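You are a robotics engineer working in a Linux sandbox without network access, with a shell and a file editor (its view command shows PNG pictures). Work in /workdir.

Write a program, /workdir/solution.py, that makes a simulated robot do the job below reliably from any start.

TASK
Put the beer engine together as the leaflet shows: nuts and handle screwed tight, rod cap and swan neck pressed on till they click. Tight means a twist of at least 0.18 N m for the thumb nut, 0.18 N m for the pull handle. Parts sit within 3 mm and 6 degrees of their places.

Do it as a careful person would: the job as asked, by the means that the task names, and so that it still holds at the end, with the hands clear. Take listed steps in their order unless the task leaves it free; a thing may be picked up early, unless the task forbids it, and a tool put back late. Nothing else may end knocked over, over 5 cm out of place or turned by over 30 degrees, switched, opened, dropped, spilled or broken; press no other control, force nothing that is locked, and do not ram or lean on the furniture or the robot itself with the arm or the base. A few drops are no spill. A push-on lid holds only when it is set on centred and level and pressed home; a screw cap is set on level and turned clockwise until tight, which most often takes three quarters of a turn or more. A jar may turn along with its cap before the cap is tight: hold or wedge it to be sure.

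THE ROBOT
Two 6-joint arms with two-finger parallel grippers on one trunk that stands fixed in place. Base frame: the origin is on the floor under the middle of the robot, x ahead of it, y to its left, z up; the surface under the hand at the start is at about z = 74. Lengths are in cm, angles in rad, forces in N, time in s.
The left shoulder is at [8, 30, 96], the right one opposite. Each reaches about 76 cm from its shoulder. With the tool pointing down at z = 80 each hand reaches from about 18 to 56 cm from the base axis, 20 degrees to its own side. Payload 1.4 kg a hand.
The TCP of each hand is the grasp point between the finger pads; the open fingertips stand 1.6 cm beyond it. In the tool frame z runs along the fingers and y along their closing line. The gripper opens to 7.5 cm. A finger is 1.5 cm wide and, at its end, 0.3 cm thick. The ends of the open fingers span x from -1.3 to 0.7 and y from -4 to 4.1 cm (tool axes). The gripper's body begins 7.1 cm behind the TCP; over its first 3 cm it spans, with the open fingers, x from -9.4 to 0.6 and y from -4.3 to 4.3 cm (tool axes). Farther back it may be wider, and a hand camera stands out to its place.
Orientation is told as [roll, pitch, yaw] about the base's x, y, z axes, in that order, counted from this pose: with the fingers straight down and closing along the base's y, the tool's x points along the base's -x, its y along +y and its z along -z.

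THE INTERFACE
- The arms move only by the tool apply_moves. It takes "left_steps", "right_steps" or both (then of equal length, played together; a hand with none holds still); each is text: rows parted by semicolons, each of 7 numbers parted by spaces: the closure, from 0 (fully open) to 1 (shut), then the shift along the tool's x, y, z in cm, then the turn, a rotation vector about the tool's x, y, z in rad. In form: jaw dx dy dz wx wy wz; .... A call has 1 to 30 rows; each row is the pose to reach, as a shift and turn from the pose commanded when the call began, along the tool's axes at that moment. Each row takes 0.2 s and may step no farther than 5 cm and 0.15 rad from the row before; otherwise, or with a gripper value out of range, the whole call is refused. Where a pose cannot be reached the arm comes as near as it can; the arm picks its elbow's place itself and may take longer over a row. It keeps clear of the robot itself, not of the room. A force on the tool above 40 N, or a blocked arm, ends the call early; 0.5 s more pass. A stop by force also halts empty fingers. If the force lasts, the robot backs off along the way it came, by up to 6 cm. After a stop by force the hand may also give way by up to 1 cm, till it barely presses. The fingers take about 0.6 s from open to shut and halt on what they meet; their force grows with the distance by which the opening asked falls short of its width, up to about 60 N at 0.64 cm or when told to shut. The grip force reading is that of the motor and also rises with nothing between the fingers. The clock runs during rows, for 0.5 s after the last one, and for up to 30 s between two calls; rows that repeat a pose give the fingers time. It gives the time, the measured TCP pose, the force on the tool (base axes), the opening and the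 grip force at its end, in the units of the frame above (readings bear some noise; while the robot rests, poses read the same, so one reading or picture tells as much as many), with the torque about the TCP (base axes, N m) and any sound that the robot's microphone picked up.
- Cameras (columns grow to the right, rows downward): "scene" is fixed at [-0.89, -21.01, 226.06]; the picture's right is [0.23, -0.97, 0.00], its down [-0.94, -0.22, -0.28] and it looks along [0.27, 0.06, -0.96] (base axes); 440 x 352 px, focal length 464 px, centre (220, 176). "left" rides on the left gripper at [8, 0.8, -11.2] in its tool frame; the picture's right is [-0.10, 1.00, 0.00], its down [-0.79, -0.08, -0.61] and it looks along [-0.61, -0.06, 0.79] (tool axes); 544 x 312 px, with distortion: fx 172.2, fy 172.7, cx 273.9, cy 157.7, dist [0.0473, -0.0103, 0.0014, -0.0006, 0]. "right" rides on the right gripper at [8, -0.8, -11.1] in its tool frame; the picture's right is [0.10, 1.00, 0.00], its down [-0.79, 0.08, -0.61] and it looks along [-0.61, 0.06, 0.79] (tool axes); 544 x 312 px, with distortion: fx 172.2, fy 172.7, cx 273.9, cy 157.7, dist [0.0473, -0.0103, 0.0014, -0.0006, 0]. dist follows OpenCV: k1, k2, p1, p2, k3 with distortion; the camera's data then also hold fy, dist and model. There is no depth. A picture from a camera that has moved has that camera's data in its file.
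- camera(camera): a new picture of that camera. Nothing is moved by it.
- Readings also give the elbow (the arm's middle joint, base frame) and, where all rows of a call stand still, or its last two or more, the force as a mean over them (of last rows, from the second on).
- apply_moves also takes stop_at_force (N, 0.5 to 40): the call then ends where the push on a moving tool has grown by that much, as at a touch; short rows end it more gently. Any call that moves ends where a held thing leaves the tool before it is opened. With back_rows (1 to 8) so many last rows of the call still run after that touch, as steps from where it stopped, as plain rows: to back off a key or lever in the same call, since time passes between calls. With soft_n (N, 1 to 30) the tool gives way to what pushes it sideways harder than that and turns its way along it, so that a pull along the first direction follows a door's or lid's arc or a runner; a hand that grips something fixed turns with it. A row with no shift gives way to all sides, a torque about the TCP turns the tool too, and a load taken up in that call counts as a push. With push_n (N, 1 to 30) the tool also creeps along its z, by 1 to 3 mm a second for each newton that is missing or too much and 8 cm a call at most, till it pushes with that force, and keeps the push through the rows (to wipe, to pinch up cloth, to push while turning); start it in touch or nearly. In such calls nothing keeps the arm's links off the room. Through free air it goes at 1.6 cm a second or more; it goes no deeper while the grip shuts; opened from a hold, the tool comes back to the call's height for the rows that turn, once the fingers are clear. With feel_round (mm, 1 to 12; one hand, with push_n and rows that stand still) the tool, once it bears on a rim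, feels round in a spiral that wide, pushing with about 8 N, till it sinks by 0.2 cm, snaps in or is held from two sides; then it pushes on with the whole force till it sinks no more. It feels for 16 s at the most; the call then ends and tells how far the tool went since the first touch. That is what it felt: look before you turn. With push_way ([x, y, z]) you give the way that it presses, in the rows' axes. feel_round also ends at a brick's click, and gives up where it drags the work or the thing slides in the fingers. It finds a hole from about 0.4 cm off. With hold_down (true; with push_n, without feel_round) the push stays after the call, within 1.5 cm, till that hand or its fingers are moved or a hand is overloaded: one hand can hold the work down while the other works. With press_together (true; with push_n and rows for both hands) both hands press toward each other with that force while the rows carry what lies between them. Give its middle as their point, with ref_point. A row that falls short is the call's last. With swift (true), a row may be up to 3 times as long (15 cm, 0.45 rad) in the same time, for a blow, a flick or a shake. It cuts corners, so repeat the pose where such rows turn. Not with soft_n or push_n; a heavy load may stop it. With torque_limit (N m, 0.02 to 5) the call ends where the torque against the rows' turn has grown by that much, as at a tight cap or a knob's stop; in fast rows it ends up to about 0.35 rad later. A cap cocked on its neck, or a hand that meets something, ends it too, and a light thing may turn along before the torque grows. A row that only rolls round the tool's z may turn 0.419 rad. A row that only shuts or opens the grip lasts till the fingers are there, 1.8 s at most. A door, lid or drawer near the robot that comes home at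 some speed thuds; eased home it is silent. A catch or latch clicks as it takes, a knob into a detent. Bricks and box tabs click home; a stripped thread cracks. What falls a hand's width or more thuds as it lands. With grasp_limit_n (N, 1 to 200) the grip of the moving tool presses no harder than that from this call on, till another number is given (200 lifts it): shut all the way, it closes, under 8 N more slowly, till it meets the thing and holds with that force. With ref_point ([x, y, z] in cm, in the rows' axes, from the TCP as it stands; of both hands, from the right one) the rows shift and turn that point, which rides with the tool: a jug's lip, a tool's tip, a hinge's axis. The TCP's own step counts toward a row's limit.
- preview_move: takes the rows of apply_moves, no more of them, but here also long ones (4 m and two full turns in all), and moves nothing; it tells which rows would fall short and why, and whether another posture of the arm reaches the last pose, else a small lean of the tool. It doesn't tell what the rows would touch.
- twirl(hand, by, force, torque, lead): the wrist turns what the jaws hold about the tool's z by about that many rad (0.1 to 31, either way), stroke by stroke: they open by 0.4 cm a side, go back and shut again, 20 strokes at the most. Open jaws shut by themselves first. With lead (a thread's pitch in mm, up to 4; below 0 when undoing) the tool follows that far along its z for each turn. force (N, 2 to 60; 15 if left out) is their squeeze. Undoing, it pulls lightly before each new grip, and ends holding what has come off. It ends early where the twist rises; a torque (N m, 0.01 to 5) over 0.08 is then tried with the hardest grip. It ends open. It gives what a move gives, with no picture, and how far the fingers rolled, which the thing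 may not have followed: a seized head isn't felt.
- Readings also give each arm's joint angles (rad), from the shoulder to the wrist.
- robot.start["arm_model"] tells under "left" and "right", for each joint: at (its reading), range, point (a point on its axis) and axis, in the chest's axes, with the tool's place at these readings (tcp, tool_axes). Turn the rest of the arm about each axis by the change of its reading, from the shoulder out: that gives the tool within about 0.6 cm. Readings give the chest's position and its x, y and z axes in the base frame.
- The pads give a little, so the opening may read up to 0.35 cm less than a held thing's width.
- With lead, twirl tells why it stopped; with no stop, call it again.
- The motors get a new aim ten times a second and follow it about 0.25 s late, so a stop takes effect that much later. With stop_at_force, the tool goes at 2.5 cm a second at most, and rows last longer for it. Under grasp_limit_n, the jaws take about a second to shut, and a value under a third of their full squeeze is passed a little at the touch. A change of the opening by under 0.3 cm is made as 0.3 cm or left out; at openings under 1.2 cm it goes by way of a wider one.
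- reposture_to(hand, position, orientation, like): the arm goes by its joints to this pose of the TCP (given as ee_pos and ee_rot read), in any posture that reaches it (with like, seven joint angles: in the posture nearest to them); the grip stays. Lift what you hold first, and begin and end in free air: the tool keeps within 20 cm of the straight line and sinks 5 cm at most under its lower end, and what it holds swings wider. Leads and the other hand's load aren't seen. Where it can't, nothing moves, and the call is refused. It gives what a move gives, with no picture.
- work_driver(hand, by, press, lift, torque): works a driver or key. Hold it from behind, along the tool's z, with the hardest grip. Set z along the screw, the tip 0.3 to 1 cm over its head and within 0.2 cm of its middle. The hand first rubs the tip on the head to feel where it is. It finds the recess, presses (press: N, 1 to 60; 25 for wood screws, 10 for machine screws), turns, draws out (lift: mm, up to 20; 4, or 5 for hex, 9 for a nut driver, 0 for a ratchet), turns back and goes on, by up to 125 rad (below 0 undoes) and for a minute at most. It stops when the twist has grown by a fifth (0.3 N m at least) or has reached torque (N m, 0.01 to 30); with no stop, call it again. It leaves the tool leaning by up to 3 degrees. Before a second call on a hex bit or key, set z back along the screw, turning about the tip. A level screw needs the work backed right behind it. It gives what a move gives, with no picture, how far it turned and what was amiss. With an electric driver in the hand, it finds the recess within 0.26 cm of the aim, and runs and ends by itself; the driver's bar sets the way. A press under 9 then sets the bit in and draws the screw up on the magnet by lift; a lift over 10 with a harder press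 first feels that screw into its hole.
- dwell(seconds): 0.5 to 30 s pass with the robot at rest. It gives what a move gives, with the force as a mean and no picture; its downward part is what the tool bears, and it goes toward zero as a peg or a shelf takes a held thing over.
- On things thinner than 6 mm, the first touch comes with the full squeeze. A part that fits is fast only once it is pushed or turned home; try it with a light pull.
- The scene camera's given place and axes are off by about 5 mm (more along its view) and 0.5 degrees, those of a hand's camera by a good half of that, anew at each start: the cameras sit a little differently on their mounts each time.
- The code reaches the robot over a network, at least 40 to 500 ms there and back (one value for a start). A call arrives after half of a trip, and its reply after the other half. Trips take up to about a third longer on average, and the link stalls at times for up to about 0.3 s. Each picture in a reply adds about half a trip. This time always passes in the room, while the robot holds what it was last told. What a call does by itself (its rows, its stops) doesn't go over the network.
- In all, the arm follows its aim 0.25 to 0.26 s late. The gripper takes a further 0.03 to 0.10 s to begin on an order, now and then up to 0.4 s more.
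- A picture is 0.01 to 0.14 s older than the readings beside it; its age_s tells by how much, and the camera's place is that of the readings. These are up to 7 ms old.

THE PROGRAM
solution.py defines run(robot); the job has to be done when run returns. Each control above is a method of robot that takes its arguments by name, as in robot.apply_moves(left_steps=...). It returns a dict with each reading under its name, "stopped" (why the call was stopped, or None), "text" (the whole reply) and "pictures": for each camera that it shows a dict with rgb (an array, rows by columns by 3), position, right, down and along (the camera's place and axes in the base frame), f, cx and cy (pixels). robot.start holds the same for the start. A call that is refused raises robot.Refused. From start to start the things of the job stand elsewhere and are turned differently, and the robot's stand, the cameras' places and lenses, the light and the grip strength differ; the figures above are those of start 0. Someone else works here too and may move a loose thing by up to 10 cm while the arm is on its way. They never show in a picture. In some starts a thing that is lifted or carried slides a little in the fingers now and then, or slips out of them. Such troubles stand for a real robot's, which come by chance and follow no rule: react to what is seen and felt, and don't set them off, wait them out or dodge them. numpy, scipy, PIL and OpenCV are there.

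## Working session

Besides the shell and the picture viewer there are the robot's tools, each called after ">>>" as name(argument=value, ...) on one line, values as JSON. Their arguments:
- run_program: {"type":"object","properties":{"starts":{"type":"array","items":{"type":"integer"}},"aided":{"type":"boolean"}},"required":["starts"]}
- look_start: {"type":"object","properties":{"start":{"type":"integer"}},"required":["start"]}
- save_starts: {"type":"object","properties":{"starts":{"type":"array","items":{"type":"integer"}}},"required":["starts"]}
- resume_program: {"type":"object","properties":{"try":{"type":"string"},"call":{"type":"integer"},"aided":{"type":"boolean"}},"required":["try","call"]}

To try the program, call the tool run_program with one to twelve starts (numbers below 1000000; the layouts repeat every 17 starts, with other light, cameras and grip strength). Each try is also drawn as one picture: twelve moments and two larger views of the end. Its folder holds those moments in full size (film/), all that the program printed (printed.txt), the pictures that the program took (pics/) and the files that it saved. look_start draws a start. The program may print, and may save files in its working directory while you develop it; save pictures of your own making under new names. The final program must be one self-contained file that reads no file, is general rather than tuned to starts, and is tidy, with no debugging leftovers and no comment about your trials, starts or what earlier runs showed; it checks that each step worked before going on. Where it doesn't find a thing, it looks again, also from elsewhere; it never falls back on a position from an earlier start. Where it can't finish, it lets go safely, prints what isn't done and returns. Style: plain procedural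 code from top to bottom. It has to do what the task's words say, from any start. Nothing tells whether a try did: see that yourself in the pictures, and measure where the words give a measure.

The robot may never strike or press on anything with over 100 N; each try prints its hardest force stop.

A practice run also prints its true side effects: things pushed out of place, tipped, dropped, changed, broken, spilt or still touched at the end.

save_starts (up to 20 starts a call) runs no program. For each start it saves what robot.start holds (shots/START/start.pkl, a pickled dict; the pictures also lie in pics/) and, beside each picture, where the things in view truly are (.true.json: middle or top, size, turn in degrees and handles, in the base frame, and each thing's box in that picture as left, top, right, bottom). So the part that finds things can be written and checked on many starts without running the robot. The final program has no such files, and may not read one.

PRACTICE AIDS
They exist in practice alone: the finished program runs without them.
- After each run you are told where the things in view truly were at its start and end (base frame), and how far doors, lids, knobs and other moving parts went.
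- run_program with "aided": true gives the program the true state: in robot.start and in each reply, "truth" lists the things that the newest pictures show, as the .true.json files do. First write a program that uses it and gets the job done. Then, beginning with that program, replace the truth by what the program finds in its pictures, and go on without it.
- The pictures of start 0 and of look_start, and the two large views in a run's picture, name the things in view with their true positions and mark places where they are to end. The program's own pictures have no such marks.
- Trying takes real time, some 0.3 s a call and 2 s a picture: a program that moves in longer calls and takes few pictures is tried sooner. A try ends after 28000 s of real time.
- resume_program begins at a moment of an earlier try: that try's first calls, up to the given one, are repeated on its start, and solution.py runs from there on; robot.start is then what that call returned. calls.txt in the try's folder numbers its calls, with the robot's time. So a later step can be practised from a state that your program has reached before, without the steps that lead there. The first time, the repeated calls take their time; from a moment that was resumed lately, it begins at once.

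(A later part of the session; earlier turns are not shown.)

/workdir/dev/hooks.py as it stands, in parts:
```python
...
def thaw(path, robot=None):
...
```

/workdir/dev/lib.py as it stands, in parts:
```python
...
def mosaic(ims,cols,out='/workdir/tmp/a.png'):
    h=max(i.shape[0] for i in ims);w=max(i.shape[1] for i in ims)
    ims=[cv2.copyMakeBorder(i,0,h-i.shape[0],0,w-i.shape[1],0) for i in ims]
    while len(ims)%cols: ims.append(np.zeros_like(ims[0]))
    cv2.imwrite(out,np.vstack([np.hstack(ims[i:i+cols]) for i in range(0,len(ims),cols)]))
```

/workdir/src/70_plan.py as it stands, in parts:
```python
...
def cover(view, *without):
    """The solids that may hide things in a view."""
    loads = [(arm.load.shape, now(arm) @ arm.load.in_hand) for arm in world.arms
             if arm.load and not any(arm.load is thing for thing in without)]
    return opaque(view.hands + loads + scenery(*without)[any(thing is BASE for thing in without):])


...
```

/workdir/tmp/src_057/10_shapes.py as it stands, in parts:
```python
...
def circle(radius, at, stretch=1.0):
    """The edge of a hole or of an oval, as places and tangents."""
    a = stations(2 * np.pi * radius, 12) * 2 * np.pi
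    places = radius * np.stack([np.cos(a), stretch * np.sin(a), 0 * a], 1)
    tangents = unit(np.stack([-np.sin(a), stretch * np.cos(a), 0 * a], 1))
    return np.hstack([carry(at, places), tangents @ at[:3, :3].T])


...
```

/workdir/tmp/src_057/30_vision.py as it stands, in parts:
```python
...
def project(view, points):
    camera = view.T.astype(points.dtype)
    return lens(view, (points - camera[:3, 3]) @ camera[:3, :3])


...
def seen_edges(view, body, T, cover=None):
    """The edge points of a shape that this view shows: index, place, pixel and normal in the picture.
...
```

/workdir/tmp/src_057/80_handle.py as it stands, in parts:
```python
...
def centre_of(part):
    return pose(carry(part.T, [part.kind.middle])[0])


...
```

```bash
cd /workdir && cat > tmp/pv.py <<'E'
exec(open('dev/lib.py').read())
ims=[]
for run in ('99','100','97','88'):
    fs=sorted(glob.glob(f'runs/057_start{run}/ck/*_v_load_pivot*'))[:2]+sorted(glob.glob(f'runs/057_start{run}/ck/*_v_measure_pivot*'))[2:3]
    for k,f in enumerate(fs):
        d=thaw(f); part=d['part']
        for v in d['views']:
            c=project(v,centre_of(part)[None,:3,3])[0]; R=33; S=6
            M=np.array([[S,0,-S*(c[0]-R)],[0,S,-S*(c[1]-R)]]); im=cv2.warpAffine(v.picture['rgb'][:,:,::-1],M,(2*R*S,2*R*S),flags=cv2.INTER_CUBIC)
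            im=np.uint8(255*(im/255)**.7)
            for u in seen_edges(v,part.shape,part.T,cover(v,part))[2]@M[:,:2].T+M[:,2]: cv2.circle(im,(int(u[0]),int(u[1])),1,(0,255,0),-1)
            ims.append(im[::-1,::-1][40:-60].copy())
mosaic(ims,4)
E
OMP_NUM_THREADS=1 python3 tmp/pv.py; grep -n -A4 '"pivot pin": model' src/40_models.py; grep -n "^def grips" -A42 src/50_hand.py
```

```text
138:    "pivot pin": model(
139-        shape(disc(0.39, 0, 4.35, STEEL) + disc(0.83, 4.35, 6.16, BRASS)),
140-        [(EY, 1.64, 1, on_axis(5.0, 5.4, 5.8)), (EY, 0.78, 0.4, on_axis(2.6))], tipped(90, 84, 180)),
141-    "drip catcher": model(
142-        shape(box(-5, 5, -2.8, 2.8, 0, 1.95, STEEL)),
87:def grips(kind, arm):
88-    """The ways to hold a kind of part: tool poses in the part's frame, widths and worth."""
89-    if arm.side in kind.grips:
90-        return kind.grips[arm.side]
91-    pad = pad_points(-2)
92-    tilts = spin(EY, -np.r_[-180:20:10, 20:70:5, 70:180:10] * DEG) @ pose(axes=DOWN)
93-    hands = (tilts[:, None] @ pose([(0.2, 0, -0.7), (0.1, 0, -1.15)])).reshape(-1, 4, 4)
94-    found = []
95-    for closing, width, worth, points in kind.sites:
96-        frames = pose(axes=[upright_to(sign * closing) for sign in (1, -1)]) @ SIDEWAYS
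97-        if closing[2] == 0:
98-            frames = spin(EZ, np.arctan2(-closing[0], closing[1]) + np.array([0, np.pi]))
99-        frames = frames[:1] if len(kind.spins) > 2 else frames
100-        G = (pose(points)[:, None, None] @ frames[:, None] @ hands).reshape(-1, 4, 4)
101-        G = G[gaps(kind.shape, carry(G, jaw_balls(arm, width + 0.3)), arm.balls[:, 3], 0.2) > 0.03]
102-        errors = pose([(x, 0, z) for x, z in ((-0.2, 0), (0.2, 0), (0, 0.2), (0.2, 0.2), (-0.2, 0.2))])
103-        fingers = carry(G[:, None] @ errors, jaw_balls(arm, width + 0.3)).reshape(-1, len(arm.balls), 3)
104-        safe = (gaps(kind.shape, fingers, arm.balls[:, 3], 0.2) > 0.03).reshape(len(G), len(errors))
105-        worth, hold = worth * 0.7 ** np.sum(~safe, 1), np.ones(len(G))
106-        for side in (-1, 1):
107-            spots = carry(G, pad + side * width / 2 * EY)
108-            touch = gaps(kind.shape, spots.reshape(-1, 1, 3), 0, 0.1).reshape(len(G), len(pad)) < 0.025
109-            count = touch.sum(1) + 1e-6
110-            spread = touch @ np.sum(pad ** 2, 1) / count - np.sum((touch @ pad / count[:, None]) ** 2, 1)
111-            hold = np.minimum(hold, (count > 5) * np.sqrt(np.sqrt(np.abs(spread)) / 0.45))
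112-        found.append((G[hold > 0], np.full(np.sum(hold > 0), width), (worth * hold)[hold > 0]))
113-    kind.grips[arm.side] = [np.concatenate(column) for column in zip(*found)]
114-    return kind.grips[arm.side]
```

View /workdir/tmp/a.png

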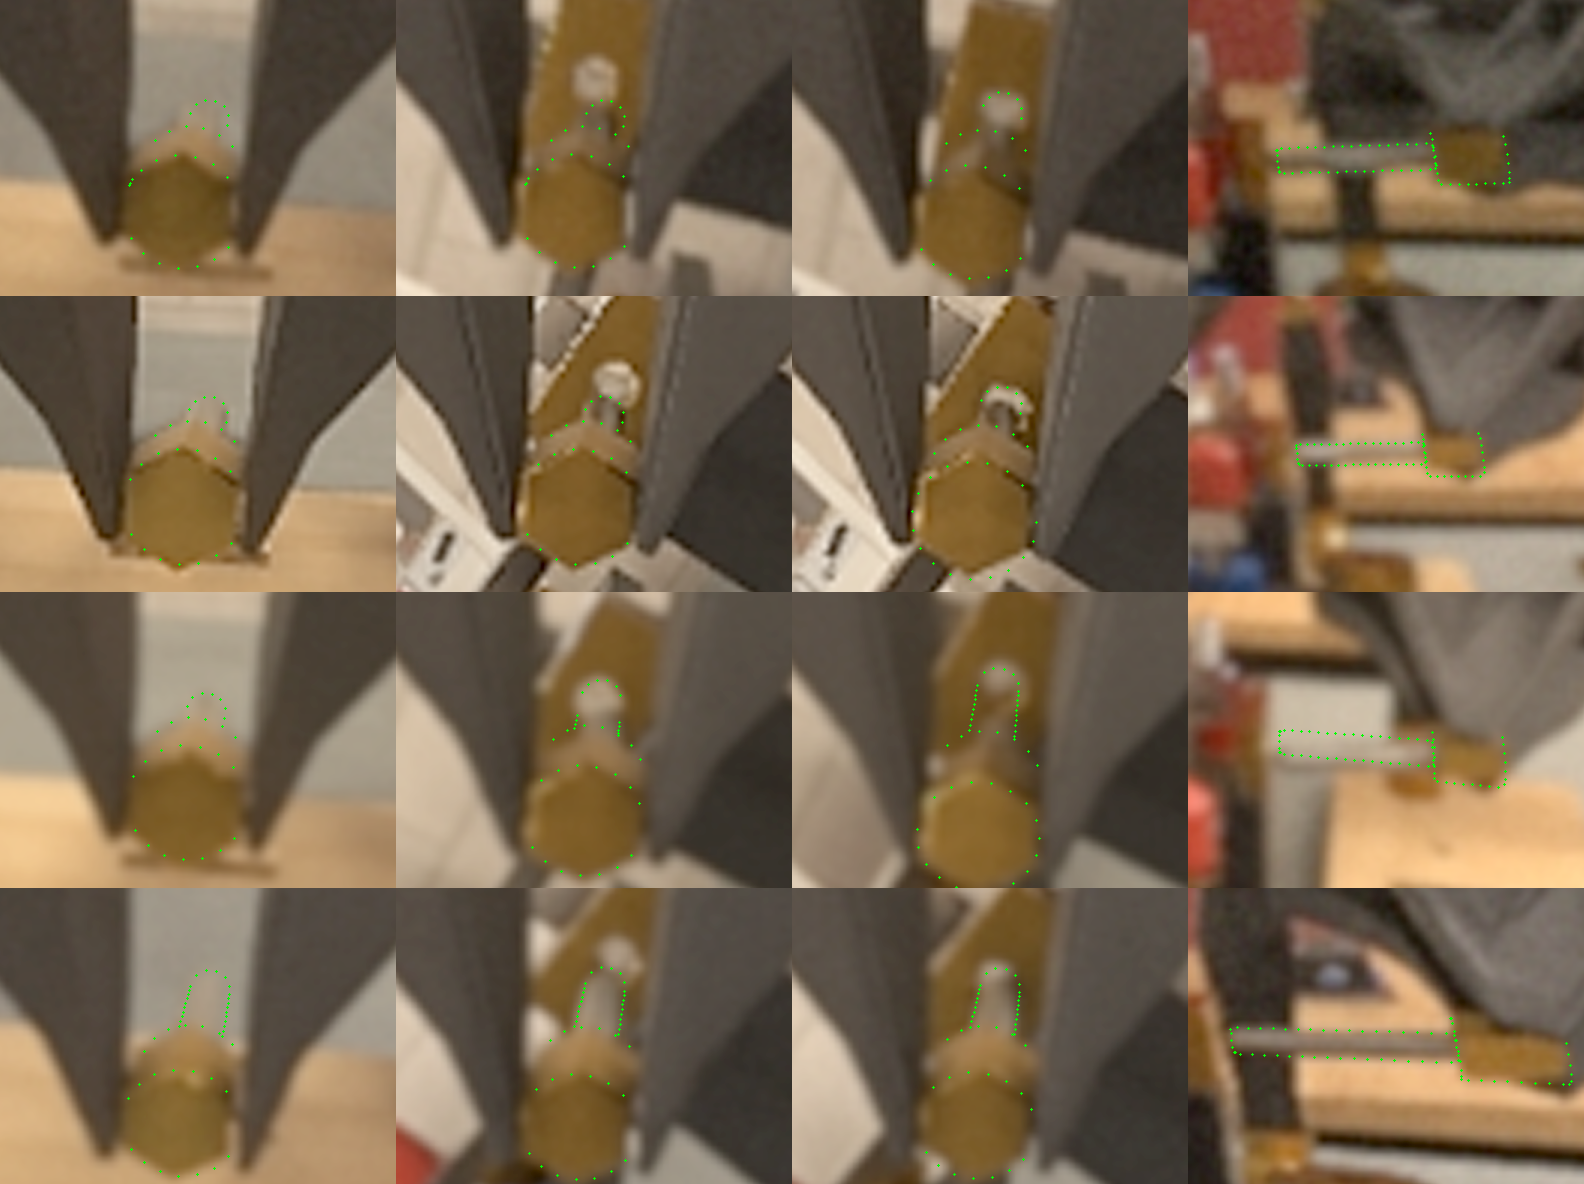

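```bash
cd /workdir && ls && wc -l src/*.py && diff src/70_plan.py tmp/src_057/70_plan.py
```

```text
dev
moves.txt
pics
runs
shots
snaps
solution.py
src
start0
tmp
    91 src/00_head.py
   159 src/10_shapes.py
    37 src/20_arm.py
   195 src/30_vision.py
   175 src/40_models.py
   114 src/50_hand.py
   180 src/60_robot.py
   398 src/70_plan.py
   153 src/72_find.py
    84 src/75_calibrate.py
   179 src/78_survey.py
   242 src/80_handle.py
   164 src/85_seat.py
   220 src/86_finish.py
    46 src/88_steps.py
   140 src/90_main.py
  2577 total
372,373c372
<     A second post shows the body of the part, across the view from where the arm now is. A part that goes
<     in sideways sticks far out of the jaws and may swing between them, so it is watched along their closing line.
---
>     A second post shows the body of the part, across the view from where the arm now is.
375c374
<     worker, sideways = other(arm), places[0, 2, 2] < 0.5 and not second
---
>     worker = other(arm)
381c380
<     tools, eyes = viewpoints(arm, focus, (15, 19, 24, 30, 37, 44, 52), (8, 20, 33, 48) + (60, 72) * int(sideways),
---
>     tools, eyes = viewpoints(arm, focus, (15, 19, 24, 30, 37, 44, 52), (8, 20, 33, 48),
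387d385
<     worth *= 0.1 + sideways * (unit(focus - eyes) @ worker_poses[0][:3, 1]) ** 2
```

```bash
cd /workdir && cat src/50_hand.py
```

```text
# ---------------------------------------------------------------- the hands

OPEN = 7.5
LOWEST = np.array([-2.0, -1.53, 0.42, -1.53, -1.53, -2.05])
HIGHEST = np.array([2.0, 2.05, 3.0, 1.53, 1.53, 2.05])
LIMBS = {1: [(0, 0, z, 4.2) for z in (9, 15, 21, 26)],
         2: [(-4, 0, 2, 4)] + [(-6, 0, z, 3.8) for z in (6, 11, 16, 20.5, 24.5)],
         3: [(0, 0, 3, 3.6), (0, 0, 7.4, 3.2), (-3.5, 0, 7.4, 3.3), (-7, 0, 7.4, 3.3)]}


def finger_section(z):
    """Front, back and thickness of a finger at this place along the tool's z."""
    levels = (-7, -5, -4, -2, -0.8, 1.55)
    return (np.interp(z, levels, (0.65, 0.65, 0.65, 0.65, 0.65, 0.47)),
            np.interp(z, levels, (-9.4, -5.5, -4.37, -3.1, -2.32, -0.59)),
            np.interp(z, levels, (2.3, 2.29, 1.86, 1.0, 0.61, 0.36)))


def finger_room(z):
    """Like finger_section, for the room that a finger needs, which is more than shows of it."""
    levels = (-6.3, -5.3, -4.7, -4, -3.25, -2.6, -1.6, 0.3, 1.55)
    return (np.interp(z, levels, (1.0, 1.0, 1.0, 0.9, 0.8, 0.8, 0.68, 0.65, 0.5)),
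            np.interp(z, levels, (-9.4, -9.3, -7.8, -6.4, -5.2, -4.5, -3.5, -1.8, -0.7)),
            np.interp(z, levels, (2.5, 2.5, 2.45, 1.9, 1.7, 1.6, 0.85, 0.5, 0.36)))


def hand_balls(mount):
    """Balls that fill a hand, as x, y, z, radius and the side that they go to when the jaws open."""
    rows, z = [], 1.4
    while z > -6.3:
        front, back, thick = finger_room(z)
        r = thick / 2
        spots = np.linspace(back + 1.15 * r, front - r, int((front - back - thick) / (1.4 * r)) + 2)
        rows += [(x, side * r, z, r, side) for x in spots for side in (-1, 1)]
        z -= 1.25 * r
    rows += [(x, y, -8.05, 1.85, 0) for x in np.linspace(-7.8, -0.7, 5) for y in np.linspace(-2.9, 2.9, 4)]
    rows += [(-4.4, 0, z, 3.3, 0) for z in (-12, -15, -18)]
    housing = carry(mount @ shift(z=-1.3), 1.3 * np.array(list(np.ndindex(2, 2, 2))) - 0.65)
    rows += [(*spot, 0.65, 0) for spot in housing]
    rows += [(*spot, 0.8, 0) for spot in np.linspace(housing.mean(0), (-2, 0, -13), 7)[1:5]]
    return np.array(rows)


def hand_solids(width, mount):
    solids = box(-9.4, 0.65, -4.4, 4.4, -6, -10, BLACK) + disc(3, -20, -10, BLACK, shift(-4.4))
    levels = (1.6, 0.8, 0, -1, -2, -3, -4, -5, -6)
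    for side in (-1, 1):
        for z0, z1 in zip(levels, levels[1:]):
            front, back, thick = finger_section(z1)
            solids += box(back, front, side * width / 2, side * (width / 2 + thick), z0, z1, BLACK)
    camera = mount @ shift(z=-1.3)
    return solids + box(-1.1, 1.1, -1.1, 1.1, -1.1, 1.1, BLACK, camera) + pipe([camera[:3, 3], (-2, 0, -13)], 0.5, BLACK)


def finger_shape(width):
    """The edges of the fingers that the hand's own camera sees."""
    marks = []
    for side in (-1, 1):
        outer = [(x, side * (width / 2 + thick), z) for x, thick, z in
                 ((0.47, 0.36, 1.55), (0.65, 0.61, -0.8), (0.65, 1.0, -2), (0.65, 2.29, -5))]
        inner = [(x, side * (width / 2 + thick), z) for x, thick, z in
                 ((-4.37, 0, -4), (-2.47, 0, -1), (-0.59, 0, 1.55), (0.47, 0, 1.55), (0.74, 0.22, -5))]
        marks += [line(a, b) for chain in (outer, inner) for a, b in zip(chain, chain[1:])]
        marks.append(line((-1.2, side * width / 2, -5.89), (0.4, side * width / 2, -5.89)))
    return shape([], marks, box(-1, 0, -1, 1, -14, -13, BLACK))


def jaw_balls(arm, width):
    """The hand's balls in the tool's frame, for one or many openings."""
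    return arm.balls[:, :3] + np.multiply.outer(np.asarray(width) / 2, arm.balls[:, 4:] * EY)


def limb_balls(arm, q):
    frames = links(arm.side, q)
    centres = [carry(arm.stand @ frames[k], np.array(rows)[:, :3]) for k, rows in LIMBS.items()]
    return np.concatenate(centres, -2), np.array([row[3] for rows in LIMBS.values() for row in rows])


def pad_points(deepest):
    """Points on a finger's inner face, from its tip back to this place along the tool's z."""
    return np.array([(x, 0, z) for z in np.arange(1.45, deepest, -0.12)
                     for x in np.arange(finger_section(z)[0] - 0.1, finger_section(z)[1] + 0.1, -0.12)])


def grips(kind, arm):
    """The ways to hold a kind of part: tool poses in the part's frame, widths and worth."""
    if arm.side in kind.grips:
        return kind.grips[arm.side]
    pad = pad_points(-2)
    tilts = spin(EY, -np.r_[-180:20:10, 20:70:5, 70:180:10] * DEG) @ pose(axes=DOWN)
    hands = (tilts[:, None] @ pose([(0.2, 0, -0.7), (0.1, 0, -1.15)])).reshape(-1, 4, 4)
    found = []
    for closing, width, worth, points in kind.sites:
        frames = pose(axes=[upright_to(sign * closing) for sign in (1, -1)]) @ SIDEWAYS
        if closing[2] == 0:
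            frames = spin(EZ, np.arctan2(-closing[0], closing[1]) + np.array([0, np.pi]))
        frames = frames[:1] if len(kind.spins) > 2 else frames
        G = (pose(points)[:, None, None] @ frames[:, None] @ hands).reshape(-1, 4, 4)
        G = G[gaps(kind.shape, carry(G, jaw_balls(arm, width + 0.3)), arm.balls[:, 3], 0.2) > 0.03]
        errors = pose([(x, 0, z) for x, z in ((-0.2, 0), (0.2, 0), (0, 0.2), (0.2, 0.2), (-0.2, 0.2))])
        fingers = carry(G[:, None] @ errors, jaw_balls(arm, width + 0.3)).reshape(-1, len(arm.balls), 3)
        safe = (gaps(kind.shape, fingers, arm.balls[:, 3], 0.2) > 0.03).reshape(len(G), len(errors))
        worth, hold = worth * 0.7 ** np.sum(~safe, 1), np.ones(len(G))
        for side in (-1, 1):
            spots = carry(G, pad + side * width / 2 * EY)
            touch = gaps(kind.shape, spots.reshape(-1, 1, 3), 0, 0.1).reshape(len(G), len(pad)) < 0.025
            count = touch.sum(1) + 1e-6
            spread = touch @ np.sum(pad ** 2, 1) / count - np.sum((touch @ pad / count[:, None]) ** 2, 1)
            hold = np.minimum(hold, (count > 5) * np.sqrt(np.sqrt(np.abs(spread)) / 0.45))
        found.append((G[hold > 0], np.full(np.sum(hold > 0), width), (worth * hold)[hold > 0]))
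    kind.grips[arm.side] = [np.concatenate(column) for column in zip(*found)]
    return kind.grips[arm.side]
```

```bash
cd /workdir && cp tmp/src_057/70_plan.py src/70_plan.py && cat src/00_head.py src/10_shapes.py src/40_models.py
```

```text
"""Assembles the beer engine of the leaflet with two arms and their hand cameras.

Lengths are in cm, poses are 4 x 4 matrices, and "the engine frame" has its origin on the
table under the boss, x toward the post and y away from the name plate.
"""
import re
from contextlib import contextmanager, suppress
from types import SimpleNamespace

import cv2
import numpy as np
from numpy.linalg import inv as inverse
from scipy.sparse.csgraph import dijkstra
from scipy.spatial import cKDTree
from scipy.spatial.transform import Rotation

TABLE = 74.0
DEG = np.pi / 180
EX, EY, EZ = np.eye(3)


# ---------------------------------------------------------------- poses

def turn(vector):
    """Rotation matrices of one or many rotation vectors."""
    return Rotation.from_rotvec(vector).as_matrix()


def pose(place=(0, 0, 0), axes=np.eye(3)):
    """One or many poses from places and rotation matrices."""
    place, axes = np.asarray(place, float), np.asarray(axes, float)
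    out = np.zeros(np.broadcast_shapes(place.shape[:-1], axes.shape[:-2]) + (4, 4))
    out[..., :3, :3], out[..., :3, 3], out[..., 3, 3] = axes, place, 1
    return out


def shift(x=0.0, y=0.0, z=0.0):
    return pose((x, y, z))


def spin(axis, angle):
    """One or many poses that only turn about an axis through the origin."""
    return pose(axes=turn(np.multiply.outer(angle, axis)))


def carry(T, points):
    """Points (n x 3) taken through one or many poses."""
    return np.asarray(points) @ np.swapaxes(T[..., :3, :3], -1, -2) + T[..., None, :3, 3]


def twist(step):
    """The pose of a shift and a rotation vector, given as six numbers."""
    step = np.asarray(step, float)
    return pose(step[..., :3], turn(step[..., 3:]))


def untwist(T):
    return np.concatenate([T[..., :3, 3], Rotation.from_matrix(T[..., :3, :3]).as_rotvec()], -1)


def between(A, B, share):
    """Poses on the straight way from A to B."""
    return A @ twist(np.multiply.outer(share, untwist(inverse(A) @ B)))


def turned(T, axis, angle):
    """A pose after one or many clockwise turns about the z of the axis's frame."""
    return axis @ spin(EZ, -angle) @ inverse(axis) @ T


def unit(v):
    return v / (np.linalg.norm(v, axis=-1, keepdims=True) + 1e-12)


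def length(v):
    return np.linalg.norm(v, axis=-1)


def upright_to(direction):
    """The shortest rotation that takes z to the direction."""
    axis = np.cross(EZ, unit(direction))
    angle = np.arctan2(length(axis), unit(direction)[2])
    return turn(angle * (unit(axis) if length(axis) > 1e-9 else EX))


def heading(T):
    return np.arctan2(T[1, 0], T[0, 0])


def wrap(angle):
    return (angle + np.pi) % (2 * np.pi) - np.pi


# ---------------------------------------------------------------- solids

def box(x0, x1, y0, y1, z0, z1, colour, at=np.eye(4)):
    low, high = np.array([x0, y0, z0], float), np.array([x1, y1, z1], float)
    return [SimpleNamespace(round=False, T=at @ pose((low + high) / 2), size=abs(high - low) / 2, bore=0,
                            colour=colour, rims=(1, 1))]


def disc(radius, z0, z1, colour, at=np.eye(4), bore=0, top=None, rims=(1, 1)):
    """A cylinder, tube or cone along the z of the frame; rims tells which ends show an edge."""
    return [SimpleNamespace(round=True, T=at @ shift(z=(z0 + z1) / 2), bore=bore, colour=colour, rims=rims,
                            size=np.array([radius, radius if top is None else top, (z1 - z0) / 2]))]


def lathe(profile, colour):
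    """A smooth body of revolution through (radius, z) pairs."""
    return [solid for (r0, z0), (r1, z1) in zip(profile, profile[1:])
            for solid in disc(r0, z0, z1, colour, top=r1, rims=(0, 0))]


def pipe(points, radius, colour):
    points = np.array(points, float)
    return [solid for a, b in zip(points, points[1:])
            for solid in disc(radius, 0, length(b - a), colour, pose(a, upright_to(b - a)), rims=(0, 0))]


def circle(radius, at, stretch=1.0):
    """The edge of a hole or of an oval, as places and tangents."""
    a = stations(2 * np.pi * radius, 12) * 2 * np.pi
    places = radius * np.stack([np.cos(a), stretch * np.sin(a), 0 * a], 1)
    tangents = unit(np.stack([-np.sin(a), stretch * np.cos(a), 0 * a], 1))
    return np.hstack([carry(at, places), tangents @ at[:3, :3].T])


def line(a, b):
    a, b = np.array(a, float), np.array(b, float)
    places = a + np.outer(stations(length(b - a), 1), b - a)
    return np.hstack([places, np.tile(unit(b - a), (len(places), 1))])


def stations(span, least):
    """Evenly spread shares of a span, a few millimetres apart."""
    n = max(least, int(round(span / (0.2 + span / 70))))
    return (np.arange(n) + 0.5) / n


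def solid_edges(s):
    if s.round:
        return [circle(r, s.T @ shift(z=side * s.size[2]))
                for side, outer, shown in zip((-1, 1), s.size, s.rims) if shown for r in (outer, s.bore) if r]
    corners = np.array([(x, y, z) for x in (-1, 1) for y in (-1, 1) for z in (-1, 1)])
    world = carry(s.T, corners * s.size)
    return [line(world[i], world[j]) for i in range(8) for j in range(i) if i ^ j in (1, 2, 4)]


def solid_flanks(s):
    """Stations along the axis of a round solid: place, axis, radius and taper."""
    share = stations(2 * s.size[2], 1)
    places = carry(s.T, np.outer(2 * share - 1, EZ) * s.size[2])
    radii = s.size[0] + share * (s.size[1] - s.size[0])
    taper = (s.size[1] - s.size[0]) / (2 * s.size[2])
    return np.column_stack([places, np.tile(s.T[:3, 2], (len(share), 1)), radii, 0 * share + taper])


def shape(solids, marks=(), unseen=()):
    """A body made of solids. Marks are further edges; unseen solids fill space but show no edge."""
    edges = [e for s in solids for e in solid_edges(s)] + list(marks)
    flanks = [solid_flanks(s) for s in solids if s.round]
    every = list(solids) + list(unseen)
    return SimpleNamespace(
        edges=np.vstack(edges + [np.zeros((0, 6))]), flanks=np.vstack(flanks + [np.zeros((0, 8))]),
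        T=np.array([s.T for s in every]), size=np.array([s.size for s in every]),
        bore=np.array([s.bore for s in every], float), round=np.array([s.round for s in every]),
        colour=np.array([s.colour for s in every]))


def gather(placed):
    """The solids of several (shape, pose) pairs as one body without edges."""
    body = {k: np.concatenate([getattr(s, k) for s, _ in placed]) for k in ("size", "bore", "round", "colour")}
    return SimpleNamespace(T=np.concatenate([T @ s.T for s, T in placed]), **body)


def merge(placed):
    """Several (shape, pose) pairs as one shape."""
    body = gather(placed)
    body.edges, body.flanks = (np.vstack([np.hstack([carry(T, rows[:, :3]), rows[:, 3:6] @ T[:3, :3].T, rows[:, 6:]])
                                          for rows, T in ((getattr(s, k), T) for s, T in placed)]) for k in ("edges", "flanks"))
    return body


def subset(body, keep):
    return SimpleNamespace(**{k: getattr(body, k)[keep] for k in ("T", "size", "bore", "round", "colour")})


def distances(body, points):
    """Signed distance of each point (n x 3) from each solid, as solids x n."""
    q = np.abs((points.astype("f4") - body.T[:, None, :3, 3].astype("f4")) @ body.T[:, :3, :3].astype("f4"))
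    size, is_round = body.size.astype("f4")[:, None], body.round[:, None]
    radial = np.hypot(q[..., 0], q[..., 1])
    bore = np.where(body.bore > 0, body.bore, -99).astype("f4")[:, None]
    a = np.where(is_round, radial - size[..., :2].max(-1), q[..., 0] - size[..., 0])
    b = np.where(is_round, bore - radial, q[..., 1] - size[..., 1])
    c = q[..., 2] - size[..., 2]
    outside = np.sqrt(np.maximum(a, 0) ** 2 + np.maximum(b, 0) ** 2 + np.maximum(c, 0) ** 2)
    return outside + np.minimum(np.maximum(np.maximum(a, b), c), 0)


def gaps(body, centres, radii, most=2.5):
    """For each set of balls (sets x balls x 3), the least distance from the solids, up to most."""
    flat = centres.reshape(-1, 3).astype("f4")
    radii = np.broadcast_to(radii, centres.shape[:-1]).ravel().astype("f4")
    least, columns, reach = np.full(len(flat), most, "f4"), flat.T.copy(), radii + np.float32(most)
    half = np.where(body.round[:, None], np.maximum(body.size, body.size[:, [1, 0, 2]]), body.size)
    half, middle = (np.abs(body.T[:, :3, :3]) @ half[..., None])[..., 0].astype("f4"), body.T[:, :3, 3].astype("f4")
    low, high = (columns - reach).min(1, initial=1e3), (columns + reach).max(1, initial=-1e3)
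    for i in np.flatnonzero(np.all((middle + half > low) & (middle - half < high), 1)):
        near = np.flatnonzero(np.abs(columns[2] - middle[i, 2]) - reach < half[i, 2])
        for axis in (1, 0):
            near = near[np.abs(columns[axis, near] - middle[i, axis]) - reach[near] < half[i, axis]]
        if len(near):
            least[near] = np.minimum(least[near], distances(subset(body, [i]), flat[near])[0] - radii[near])
    return least.reshape(centres.shape[:-1]).min(-1)


def first_hits(body, eye, targets, swell=0.0):
    """For each solid, the share of the way from the eye at which each sight line enters it."""
    axes = body.T[:, :3, :3]
    o = ((eye - body.T[:, None, :3, 3]) @ axes).astype("f4")
    d = ((targets - eye) @ axes).astype("f4") + np.float32(1e-7)
    size, is_round = np.maximum(body.size + swell, 1e-3).astype("f4")[:, None], body.round[:, None]
    middle, half = -o / d, size / np.abs(d)
    near, far = middle - half, middle + half
    a = d[..., 0] ** 2 + d[..., 1] ** 2
    closest = -(o[..., 0] * d[..., 0] + o[..., 1] * d[..., 1]) / a
    miss = (o[..., 0] * d[..., 1] - o[..., 1] * d[..., 0]) ** 2 / a
    outer = np.sqrt(np.maximum(size[..., :2].min(-1) ** 2 - miss, 0) / a)
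    inner = np.sqrt(np.maximum(np.maximum(body.bore - swell, 0)[:, None] ** 2 * (body.bore > 0)[:, None] - miss, 0) / a)
    enter = np.maximum(np.where(is_round, closest - outer, np.maximum(near[..., 0], near[..., 1])), near[..., 2])
    leave = np.minimum(np.where(is_round, closest + outer, np.minimum(far[..., 0], far[..., 1])), far[..., 2])
    enter = np.where(np.abs(enter - closest) < inner, closest + inner, enter)
    return np.where((enter < leave) & (enter > 0), enter, np.inf)


def outline(body, eye):
    """Edge and silhouette points of a shape with their tangents, for an eye in the shape's frame."""
    centre, axis, radius, taper = np.split(body.flanks, [3, 6, 7], 1)
    view = eye - centre
    along = np.sum(view * axis, 1, keepdims=True)
    across = view - along * axis
    cos = np.clip((radius + taper * along) / (length(across)[:, None] + 1e-9), -1, 1)
    rows = [body.edges]
    for side in (-1, 1):
        out = cos * unit(across) + side * np.sqrt(1 - cos ** 2) * np.cross(axis, unit(across))
        rows.append(np.hstack([centre + radius * out, unit(axis + taper * out)]))
    real = np.concatenate([np.ones(len(body.edges), bool), np.tile(np.abs(cos[:, 0]) < 0.97, 2)])
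    rows = np.vstack(rows)
    return rows[:, :3], rows[:, 3:], real


# ---------------------------------------------------------------- the things of the job

WHITE, RED, BLUE, GREEN, BRASS, BLACK, STEEL, GLASS, WOOD, MAROON, GREY, MOTLEY = range(12)
SIDEWAYS = spin(EX, 90 * DEG)
ROUND = spin(EZ, np.arange(72) * 5 * DEG)
POST, STUD, OUTLET, TRAY = 8.55, 4.33, -4.57, -11.35


def loop(corners):
    return [line(a, b) for a, b in zip(corners, corners[1:] + corners[:1])]


def base_shape():
    post = shift(POST)
    solids = (box(-17.45, 12.48, -5.91, 5.91, 0, 2.07, MAROON) + disc(2.25, 2.07, 3.52, STEEL, bore=0.6)
              + box(-2.51, 2.51, -2.27, 2.27, 2.07, 2.93, BRASS, post)
              + box(-2.15, 2.15, -1.87, 1.87, 2.93, 13.4, BLACK, post)
              + box(-19.77, -17.45, -1.09, 1.09, 0, 0.2, BRASS) + box(12.48, 14.8, -1.09, 1.09, 0, 0.2, BRASS))
    marks = loop([(0, -5.96, 0.29), (6.5, -5.96, 0.29), (6.5, -5.96, 1.57), (0, -5.96, 1.57)])
    for side in (-1, 1):
        solids += disc(0.3, 2.07, 12.65, STEEL, shift(y=side * STUD))
        solids += box(-1.98, 1.98, side * 1.29, side * 1.98, 13.4, 15.91, BRASS, post)
        marks += [circle(0.49, shift(POST, side * y, 14.74) @ SIDEWAYS) for y in (1.29, 1.98)]
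        for end in (-1, 1):
            corner = shift(TRAY + end * 5.15, side * 2.91)
            solids += box(0, end * 0.3, side * 0.3, -side * 1.37, 2.07, 2.69, BRASS, corner)
            solids += box(0, -end * 1.37, 0, side * 0.3, 2.07, 2.69, BRASS, corner)
    return shape(solids, marks)


def head_shape():
    solids = (box(-2.79, 2.79, -5.5, 5.5, 0.4, 1.5, BLACK) + box(-3.7, -2.79, -1.08, 1.08, 0.4, 1.5, BLACK)
              + disc(2.25, 0, 0.4, BLACK, rims=(1, 0)) + disc(1.19, 0.42, 2.58, BRASS, shift(OUTLET), bore=0.6))
    holes = [circle(0.76, shift(z=1.5))] + [circle(0.36, shift(0, side * STUD, 1.5)) for side in (-1, 1)]
    return shape(solids, holes)


def rocker_shape():
    solids = (box(-2.15, 2.15, -1.2, 1.2, 0, 2.35, STEEL) + box(-9.75, -2.15, -0.98, 0.98, 0, 0.88, STEEL)
              + box(-0.73, 0.73, -0.73, 0.73, 2.35, 3.49, STEEL) + disc(0.27, 3.49, 5.13, STEEL))
    holes = [circle(0.46, shift(0, side * 1.2, 1.33) @ SIDEWAYS) for side in (-1, 1)]
    return shape(solids, holes + [circle(0.39, shift(-POST, 0, 0.88))])


def neck_shape():
    bow = [(3.24 * np.cos(a) - 3.24, 0, 12.81 + 3.26 * np.sin(a)) for a in np.linspace(0, np.pi, 7)]
    return shape(disc(0.86, 1.57, 3.44, STEEL) + pipe([(0, 0, 3.44)] + bow + [(-6.47, 0, 10.25)], 0.4, STEEL)
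                 + disc(0.74, 8.64, 10.25, WHITE, shift(-6.47)) + disc(0.5, 0, 1.58, STEEL))


def clip_shape():
    rims = [circle(r, shift(0, y, 4.45) @ SIDEWAYS, 1.14) for r, y in ((3.46, -2.85), (3.46, -3.19), (3.2, -3.22))]
    square = loop([(-0.81, -0.81, 1.13), (0.81, -0.81, 1.13), (0.81, 0.81, 1.13), (-0.81, 0.81, 1.13)])
    oval = [s for z, r in ((3.75, 3.2), (4.45, 3.43), (5.15, 3.2))
            for y0, y1, colour in ((2.85, 3.1, BRASS), (3.1, 3.19, GREEN))
            for s in disc(r, y0, y1, colour, shift(z=z) @ SIDEWAYS)]
    return shape(disc(1.5, 0, 1.13, BRASS) + box(-1, 1, -3.19, -1.1, 0, 1.13, BRASS), rims + square, oval)


def handle_shape():
    grip = [(1.13, 4.0), (1.09, 6.2), (1.46, 9.8), (1.82, 13.5), (1.41, 16.5)]
    knob = [(0.6, 17.45), (0.88, 18.15), (0.7, 18.7), (0.3, 19.0)]
    return shape(disc(1.48, 0, 2.05, BRASS, top=1.65) + disc(1.65, 2.05, 2.68, BRASS, top=1.18, rims=(0, 1))
                 + disc(1.18, 2.68, 4.0, BRASS, top=1.34, rims=(0, 1)) + lathe(grip, BLACK)
                 + disc(1.43, 16.5, 16.9, BRASS) + lathe(knob, BRASS))


def board_shape():
    rails = [s for x in (-8.2, -5) for s in box(x - 0.3, x + 0.3, -3.4, 3.4, 2, 2.78, WOOD)]
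    return shape(box(-11, 11, -6, 6, 0, 2, WOOD) + rails + box(0, 3, 0.7, 1.5, 2, 2.37, WOOD))


def tipped(*angles):
    """The directions that point up in a round part that is tipped by these degrees."""
    return [np.array([np.sin(a * DEG), 0, np.cos(a * DEG)]) for a in angles]


def on_axis(*heights):
    return [(0, 0, z) for z in heights]


def resting(body, ups):
    """The poses in which a shape touches the ground with each of these directions pointing up."""
    rests = pose(axes=[upright_to(up).T for up in ups])
    rests[:, 2, 3] = -carry(rests, outline(body, 1e3 * EY)[0])[..., 2].min(1)
    return rests


def model(body, sites, ups, spins=ROUND, squeeze=40, weight=0, rolls=()):
    """A kind of part.

    Sites are the places to grip it: closing line, width, worth and points. Ups are the directions
    that may point up when it lies on the table. Spins are the turns that leave it looking the same.
    Rolls are the widths of the grips in which it may turn about its own z.
    """
    sides = outline(body, 1e3 * EY)[0]
    return SimpleNamespace(shape=body, sites=sites, rests=resting(body, ups), spins=spins, squeeze=squeeze, weight=weight,
                           rolls=rolls, grips={}, middle=(sides.min(0) + sides.max(0)) / 2, span=np.ptp(sides, axis=0))


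KINDS = {
    "sealing ring": model(
        shape(disc(2.9, 0, 0.5, RED, bore=2.37)),
        [(EY, 0.53, 1, [(0, y, z) for y in (-2.635, 2.635) for z in (0.55, 0.7, 0.85)])], tipped(0), squeeze=15),
    "inlet poppet": model(
        shape(disc(0.57, 0, 1.17, WHITE) + disc(1.4, 1.17, 1.52, WHITE) + disc(0.64, 1.52, 2.65, WHITE)),
        [(EY, 1.28, 1, on_axis(2.3, 2.55, 2.8)), (EY, 2.8, 0.4, on_axis(1.3, 1.6, 2)), (EY, 1.12, 0.8, on_axis(0, 0.4))],
        tipped(0, 54, 90, 124, 180), squeeze=25),
    "pump cylinder": model(
        shape(disc(2.72, 0, 7.5, GLASS, bore=2.33)),
        [(EY, 5.44, 1, on_axis(1, 2.5, 4, 5, 6, 6.8))], tipped(0, 90), squeeze=25),
    "piston": model(
        shape(disc(2.25, 0, 1.77, WHITE) + disc(2.25, 1.77, 2.15, BLACK) + disc(2.25, 2.15, 2.5, WHITE)
              + disc(0.48, 2.5, 9.69, STEEL) + disc(0.33, 9.69, 12, STEEL)),
        [(EY, 0.96, 1, on_axis(4.5, 6, 7.5, 8.5)), (EY, 0.66, 0.7, on_axis(11.2))], tipped(0, 101, 90), squeeze=55),
    "cylinder head": model(
        head_shape(),
        [(EX, 5.58, 1, [(0, y, z) for y in (-4.2, -3.2, -2.4, 2.4, 3.2, 4.2) for z in (0.5, 0.9, 1.3)]),
         (EZ, 1.1, 0.6, [(x, y, 0.95) for x in (-2, 0, 2) for y in (-4.5, -3.3, 3.3, 4.5)])],
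        [EZ, unit(np.array([-0.15, 0, -1])), -EX, EY, -EY], ROUND[:1], 55),
    "thumb nut": model(
        shape(disc(0.78, 0, 0.47, BRASS) + disc(1.3, 0.47, 1.58, BRASS, bore=0.28)),
        [(EY, 2.6, 1, on_axis(0.3, 0.7, 1.0, 1.3, 1.6))], tipped(0, 90, 180)),
    "gland bush": model(
        shape(disc(0.7, 0, 0.98, BLUE, bore=0.52) + disc(1.2, 0.98, 2.19, BLUE, bore=0.52)),
        [(EY, 2.4, 1, on_axis(0.8, 1.2, 1.6, 2.0))], tipped(0, 90, 180)),
    "rocker arm": model(
        rocker_shape(),
        [(EX, 1.46, 0.8, on_axis(3.0, 3.5, 3.8)), (EX, 4.3, 1, on_axis(1.6, 2.0, 2.4)),
         (EY, 2.4, 1, on_axis(1.2, 1.8)), (EY, 1.96, 0.7, [(-3.8, 0, z) for z in (0.4, 1.0)]),
         (EZ, 0.88, 0.6, [(-3.8, y, 0.44) for y in (-0.3, 0.3)])],
        [EZ, EY, -EY], ROUND[:1], 55),
    "rod cap": model(
        shape(disc(0.92, 0, 1.45, RED) + disc(0.92, 1.45, 1.8, RED, top=0.36, rims=(0, 0))),
        [(EY, 1.84, 1, on_axis(0.4, 0.8, 1.1, 1.4))], tipped(0, 90, 160), squeeze=55),
    "pivot pin": model(
        shape(disc(0.39, 0, 4.35, STEEL) + disc(0.83, 4.35, 6.16, BRASS)),
        [(EY, 1.64, 1, on_axis(5.0, 5.4, 5.8)), (EY, 0.78, 0.4, on_axis(2.6))], tipped(90, 84, 180)),
    "drip catcher": model(
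        shape(box(-5, 5, -2.8, 2.8, 0, 1.95, STEEL)),
        [(EY, 5.6, 1, [(x, 0, z) for x in (-3.5, -2, 0, 2, 3.5) for z in (1.3, 1.9)]),
         (EZ, 1.95, 0.6, [(x, y, 0.97) for x in (-3, 0, 3) for y in (-2, 2)])],
        [EZ, EY, -EY], ROUND[::36], 55),
    "swan neck": model(
        neck_shape(),  # Best gripped so that both cameras see which way the spout points.
        [(ROUND[a // 5, :3, 0], 0.82, worth * {0: 1, 15: 0.6, 30: 0.5, 165: 0.7}.get(a, 0.15), on_axis(z))
         for a in range(0, 180, 15) for z, worth in ((6, 0.6), (8.5, 1), (11, 0.5))],
        [EY, -EY], ROUND[:1], 55, rolls=(0.82,)),
    "pump clip": model(
        clip_shape(),
        [(EY, 0.34, 1, [(x, -3.02, z) for x, z in ((0, 6.9), (-1.6, 6.3), (1.6, 6.3), (-2.2, 4.7), (2.2, 4.7))]),
         (EX, 6.86, 0.25, [(0, -1.7, z) for z in (2.9, 3.4, 3.9, 4.4)]), (EX, 3.0, 0.5, on_axis(0.6, 1.2))],
        [EZ, EY, unit(np.array([0, -0.85, -0.5]))], ROUND[:1], rolls=(3.0, 6.86)),
    "pull handle": model(
        handle_shape(), [(EY, 3.64, 1, on_axis(13.4)), (EY, 2.88, 0.6, on_axis(16.7)), (EY, 3.3, 0.6, on_axis(1.4))],
        tipped(0, 89), squeeze=55, weight=3.8),
}
FIRM = ("cylinder head", "thumb nut", "gland bush", "rocker arm", "rod cap", "pivot pin")
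BASE = base_shape()
PEG_BOARD = board_shape()
PARTS_BLOCK = shape(box(-10, 10, -7.5, 7.5, 0, 2, WOOD))
SHEET = spin(EX, -27 * DEG)
# Other things: what shows of each, and the room that it takes. The leaflet is told by its foot against the table.
BYSTANDERS = [("leaflet", shape([], loop(list(carry(SHEET, [(-21, 0, 0), (21, 0, 0), (21, 0, 29.7), (-21, 0, 29.7)]))),
                                box(-21, 21, 0.1, 0.6, 0.8, 6, WHITE, SHEET) + box(-21, 21, -3, -0.8, 0.1, 0.3, GREY)),
               shape([], unseen=box(-21.5, 21.5, -0.4, 1, -1, 30, MOTLEY, SHEET) + box(-18, 18, 4, 19, 0, 7, MOTLEY))),
              ("tin", shape(disc(3.6, 0, 10.2, RED)), shape(disc(3.9, 0, 10.5, MOTLEY)))]
# What each holder holds: the part, its pose on the holder, and how deep it is sunk in it.
HOLDERS = [("parts block", PARTS_BLOCK, [("swan neck", shift(6.15, 4, 0.25), 1.8)]),
           ("peg board", PEG_BOARD, [("sealing ring", shift(-6.5, 0, 2.78), 0), ("pull handle", shift(7.5, 2, 2.15), 1.4),
                                     ("pivot pin", shift(1.55, 1.85, 2.85) @ SIDEWAYS, 0)])]
LOOSE_PARTS = ("cylinder head", "drip catcher", "pump clip", "piston", "thumb nut", "thumb nut", "gland bush", "rod cap",
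               "inlet poppet", "rocker arm", "pump cylinder")
```

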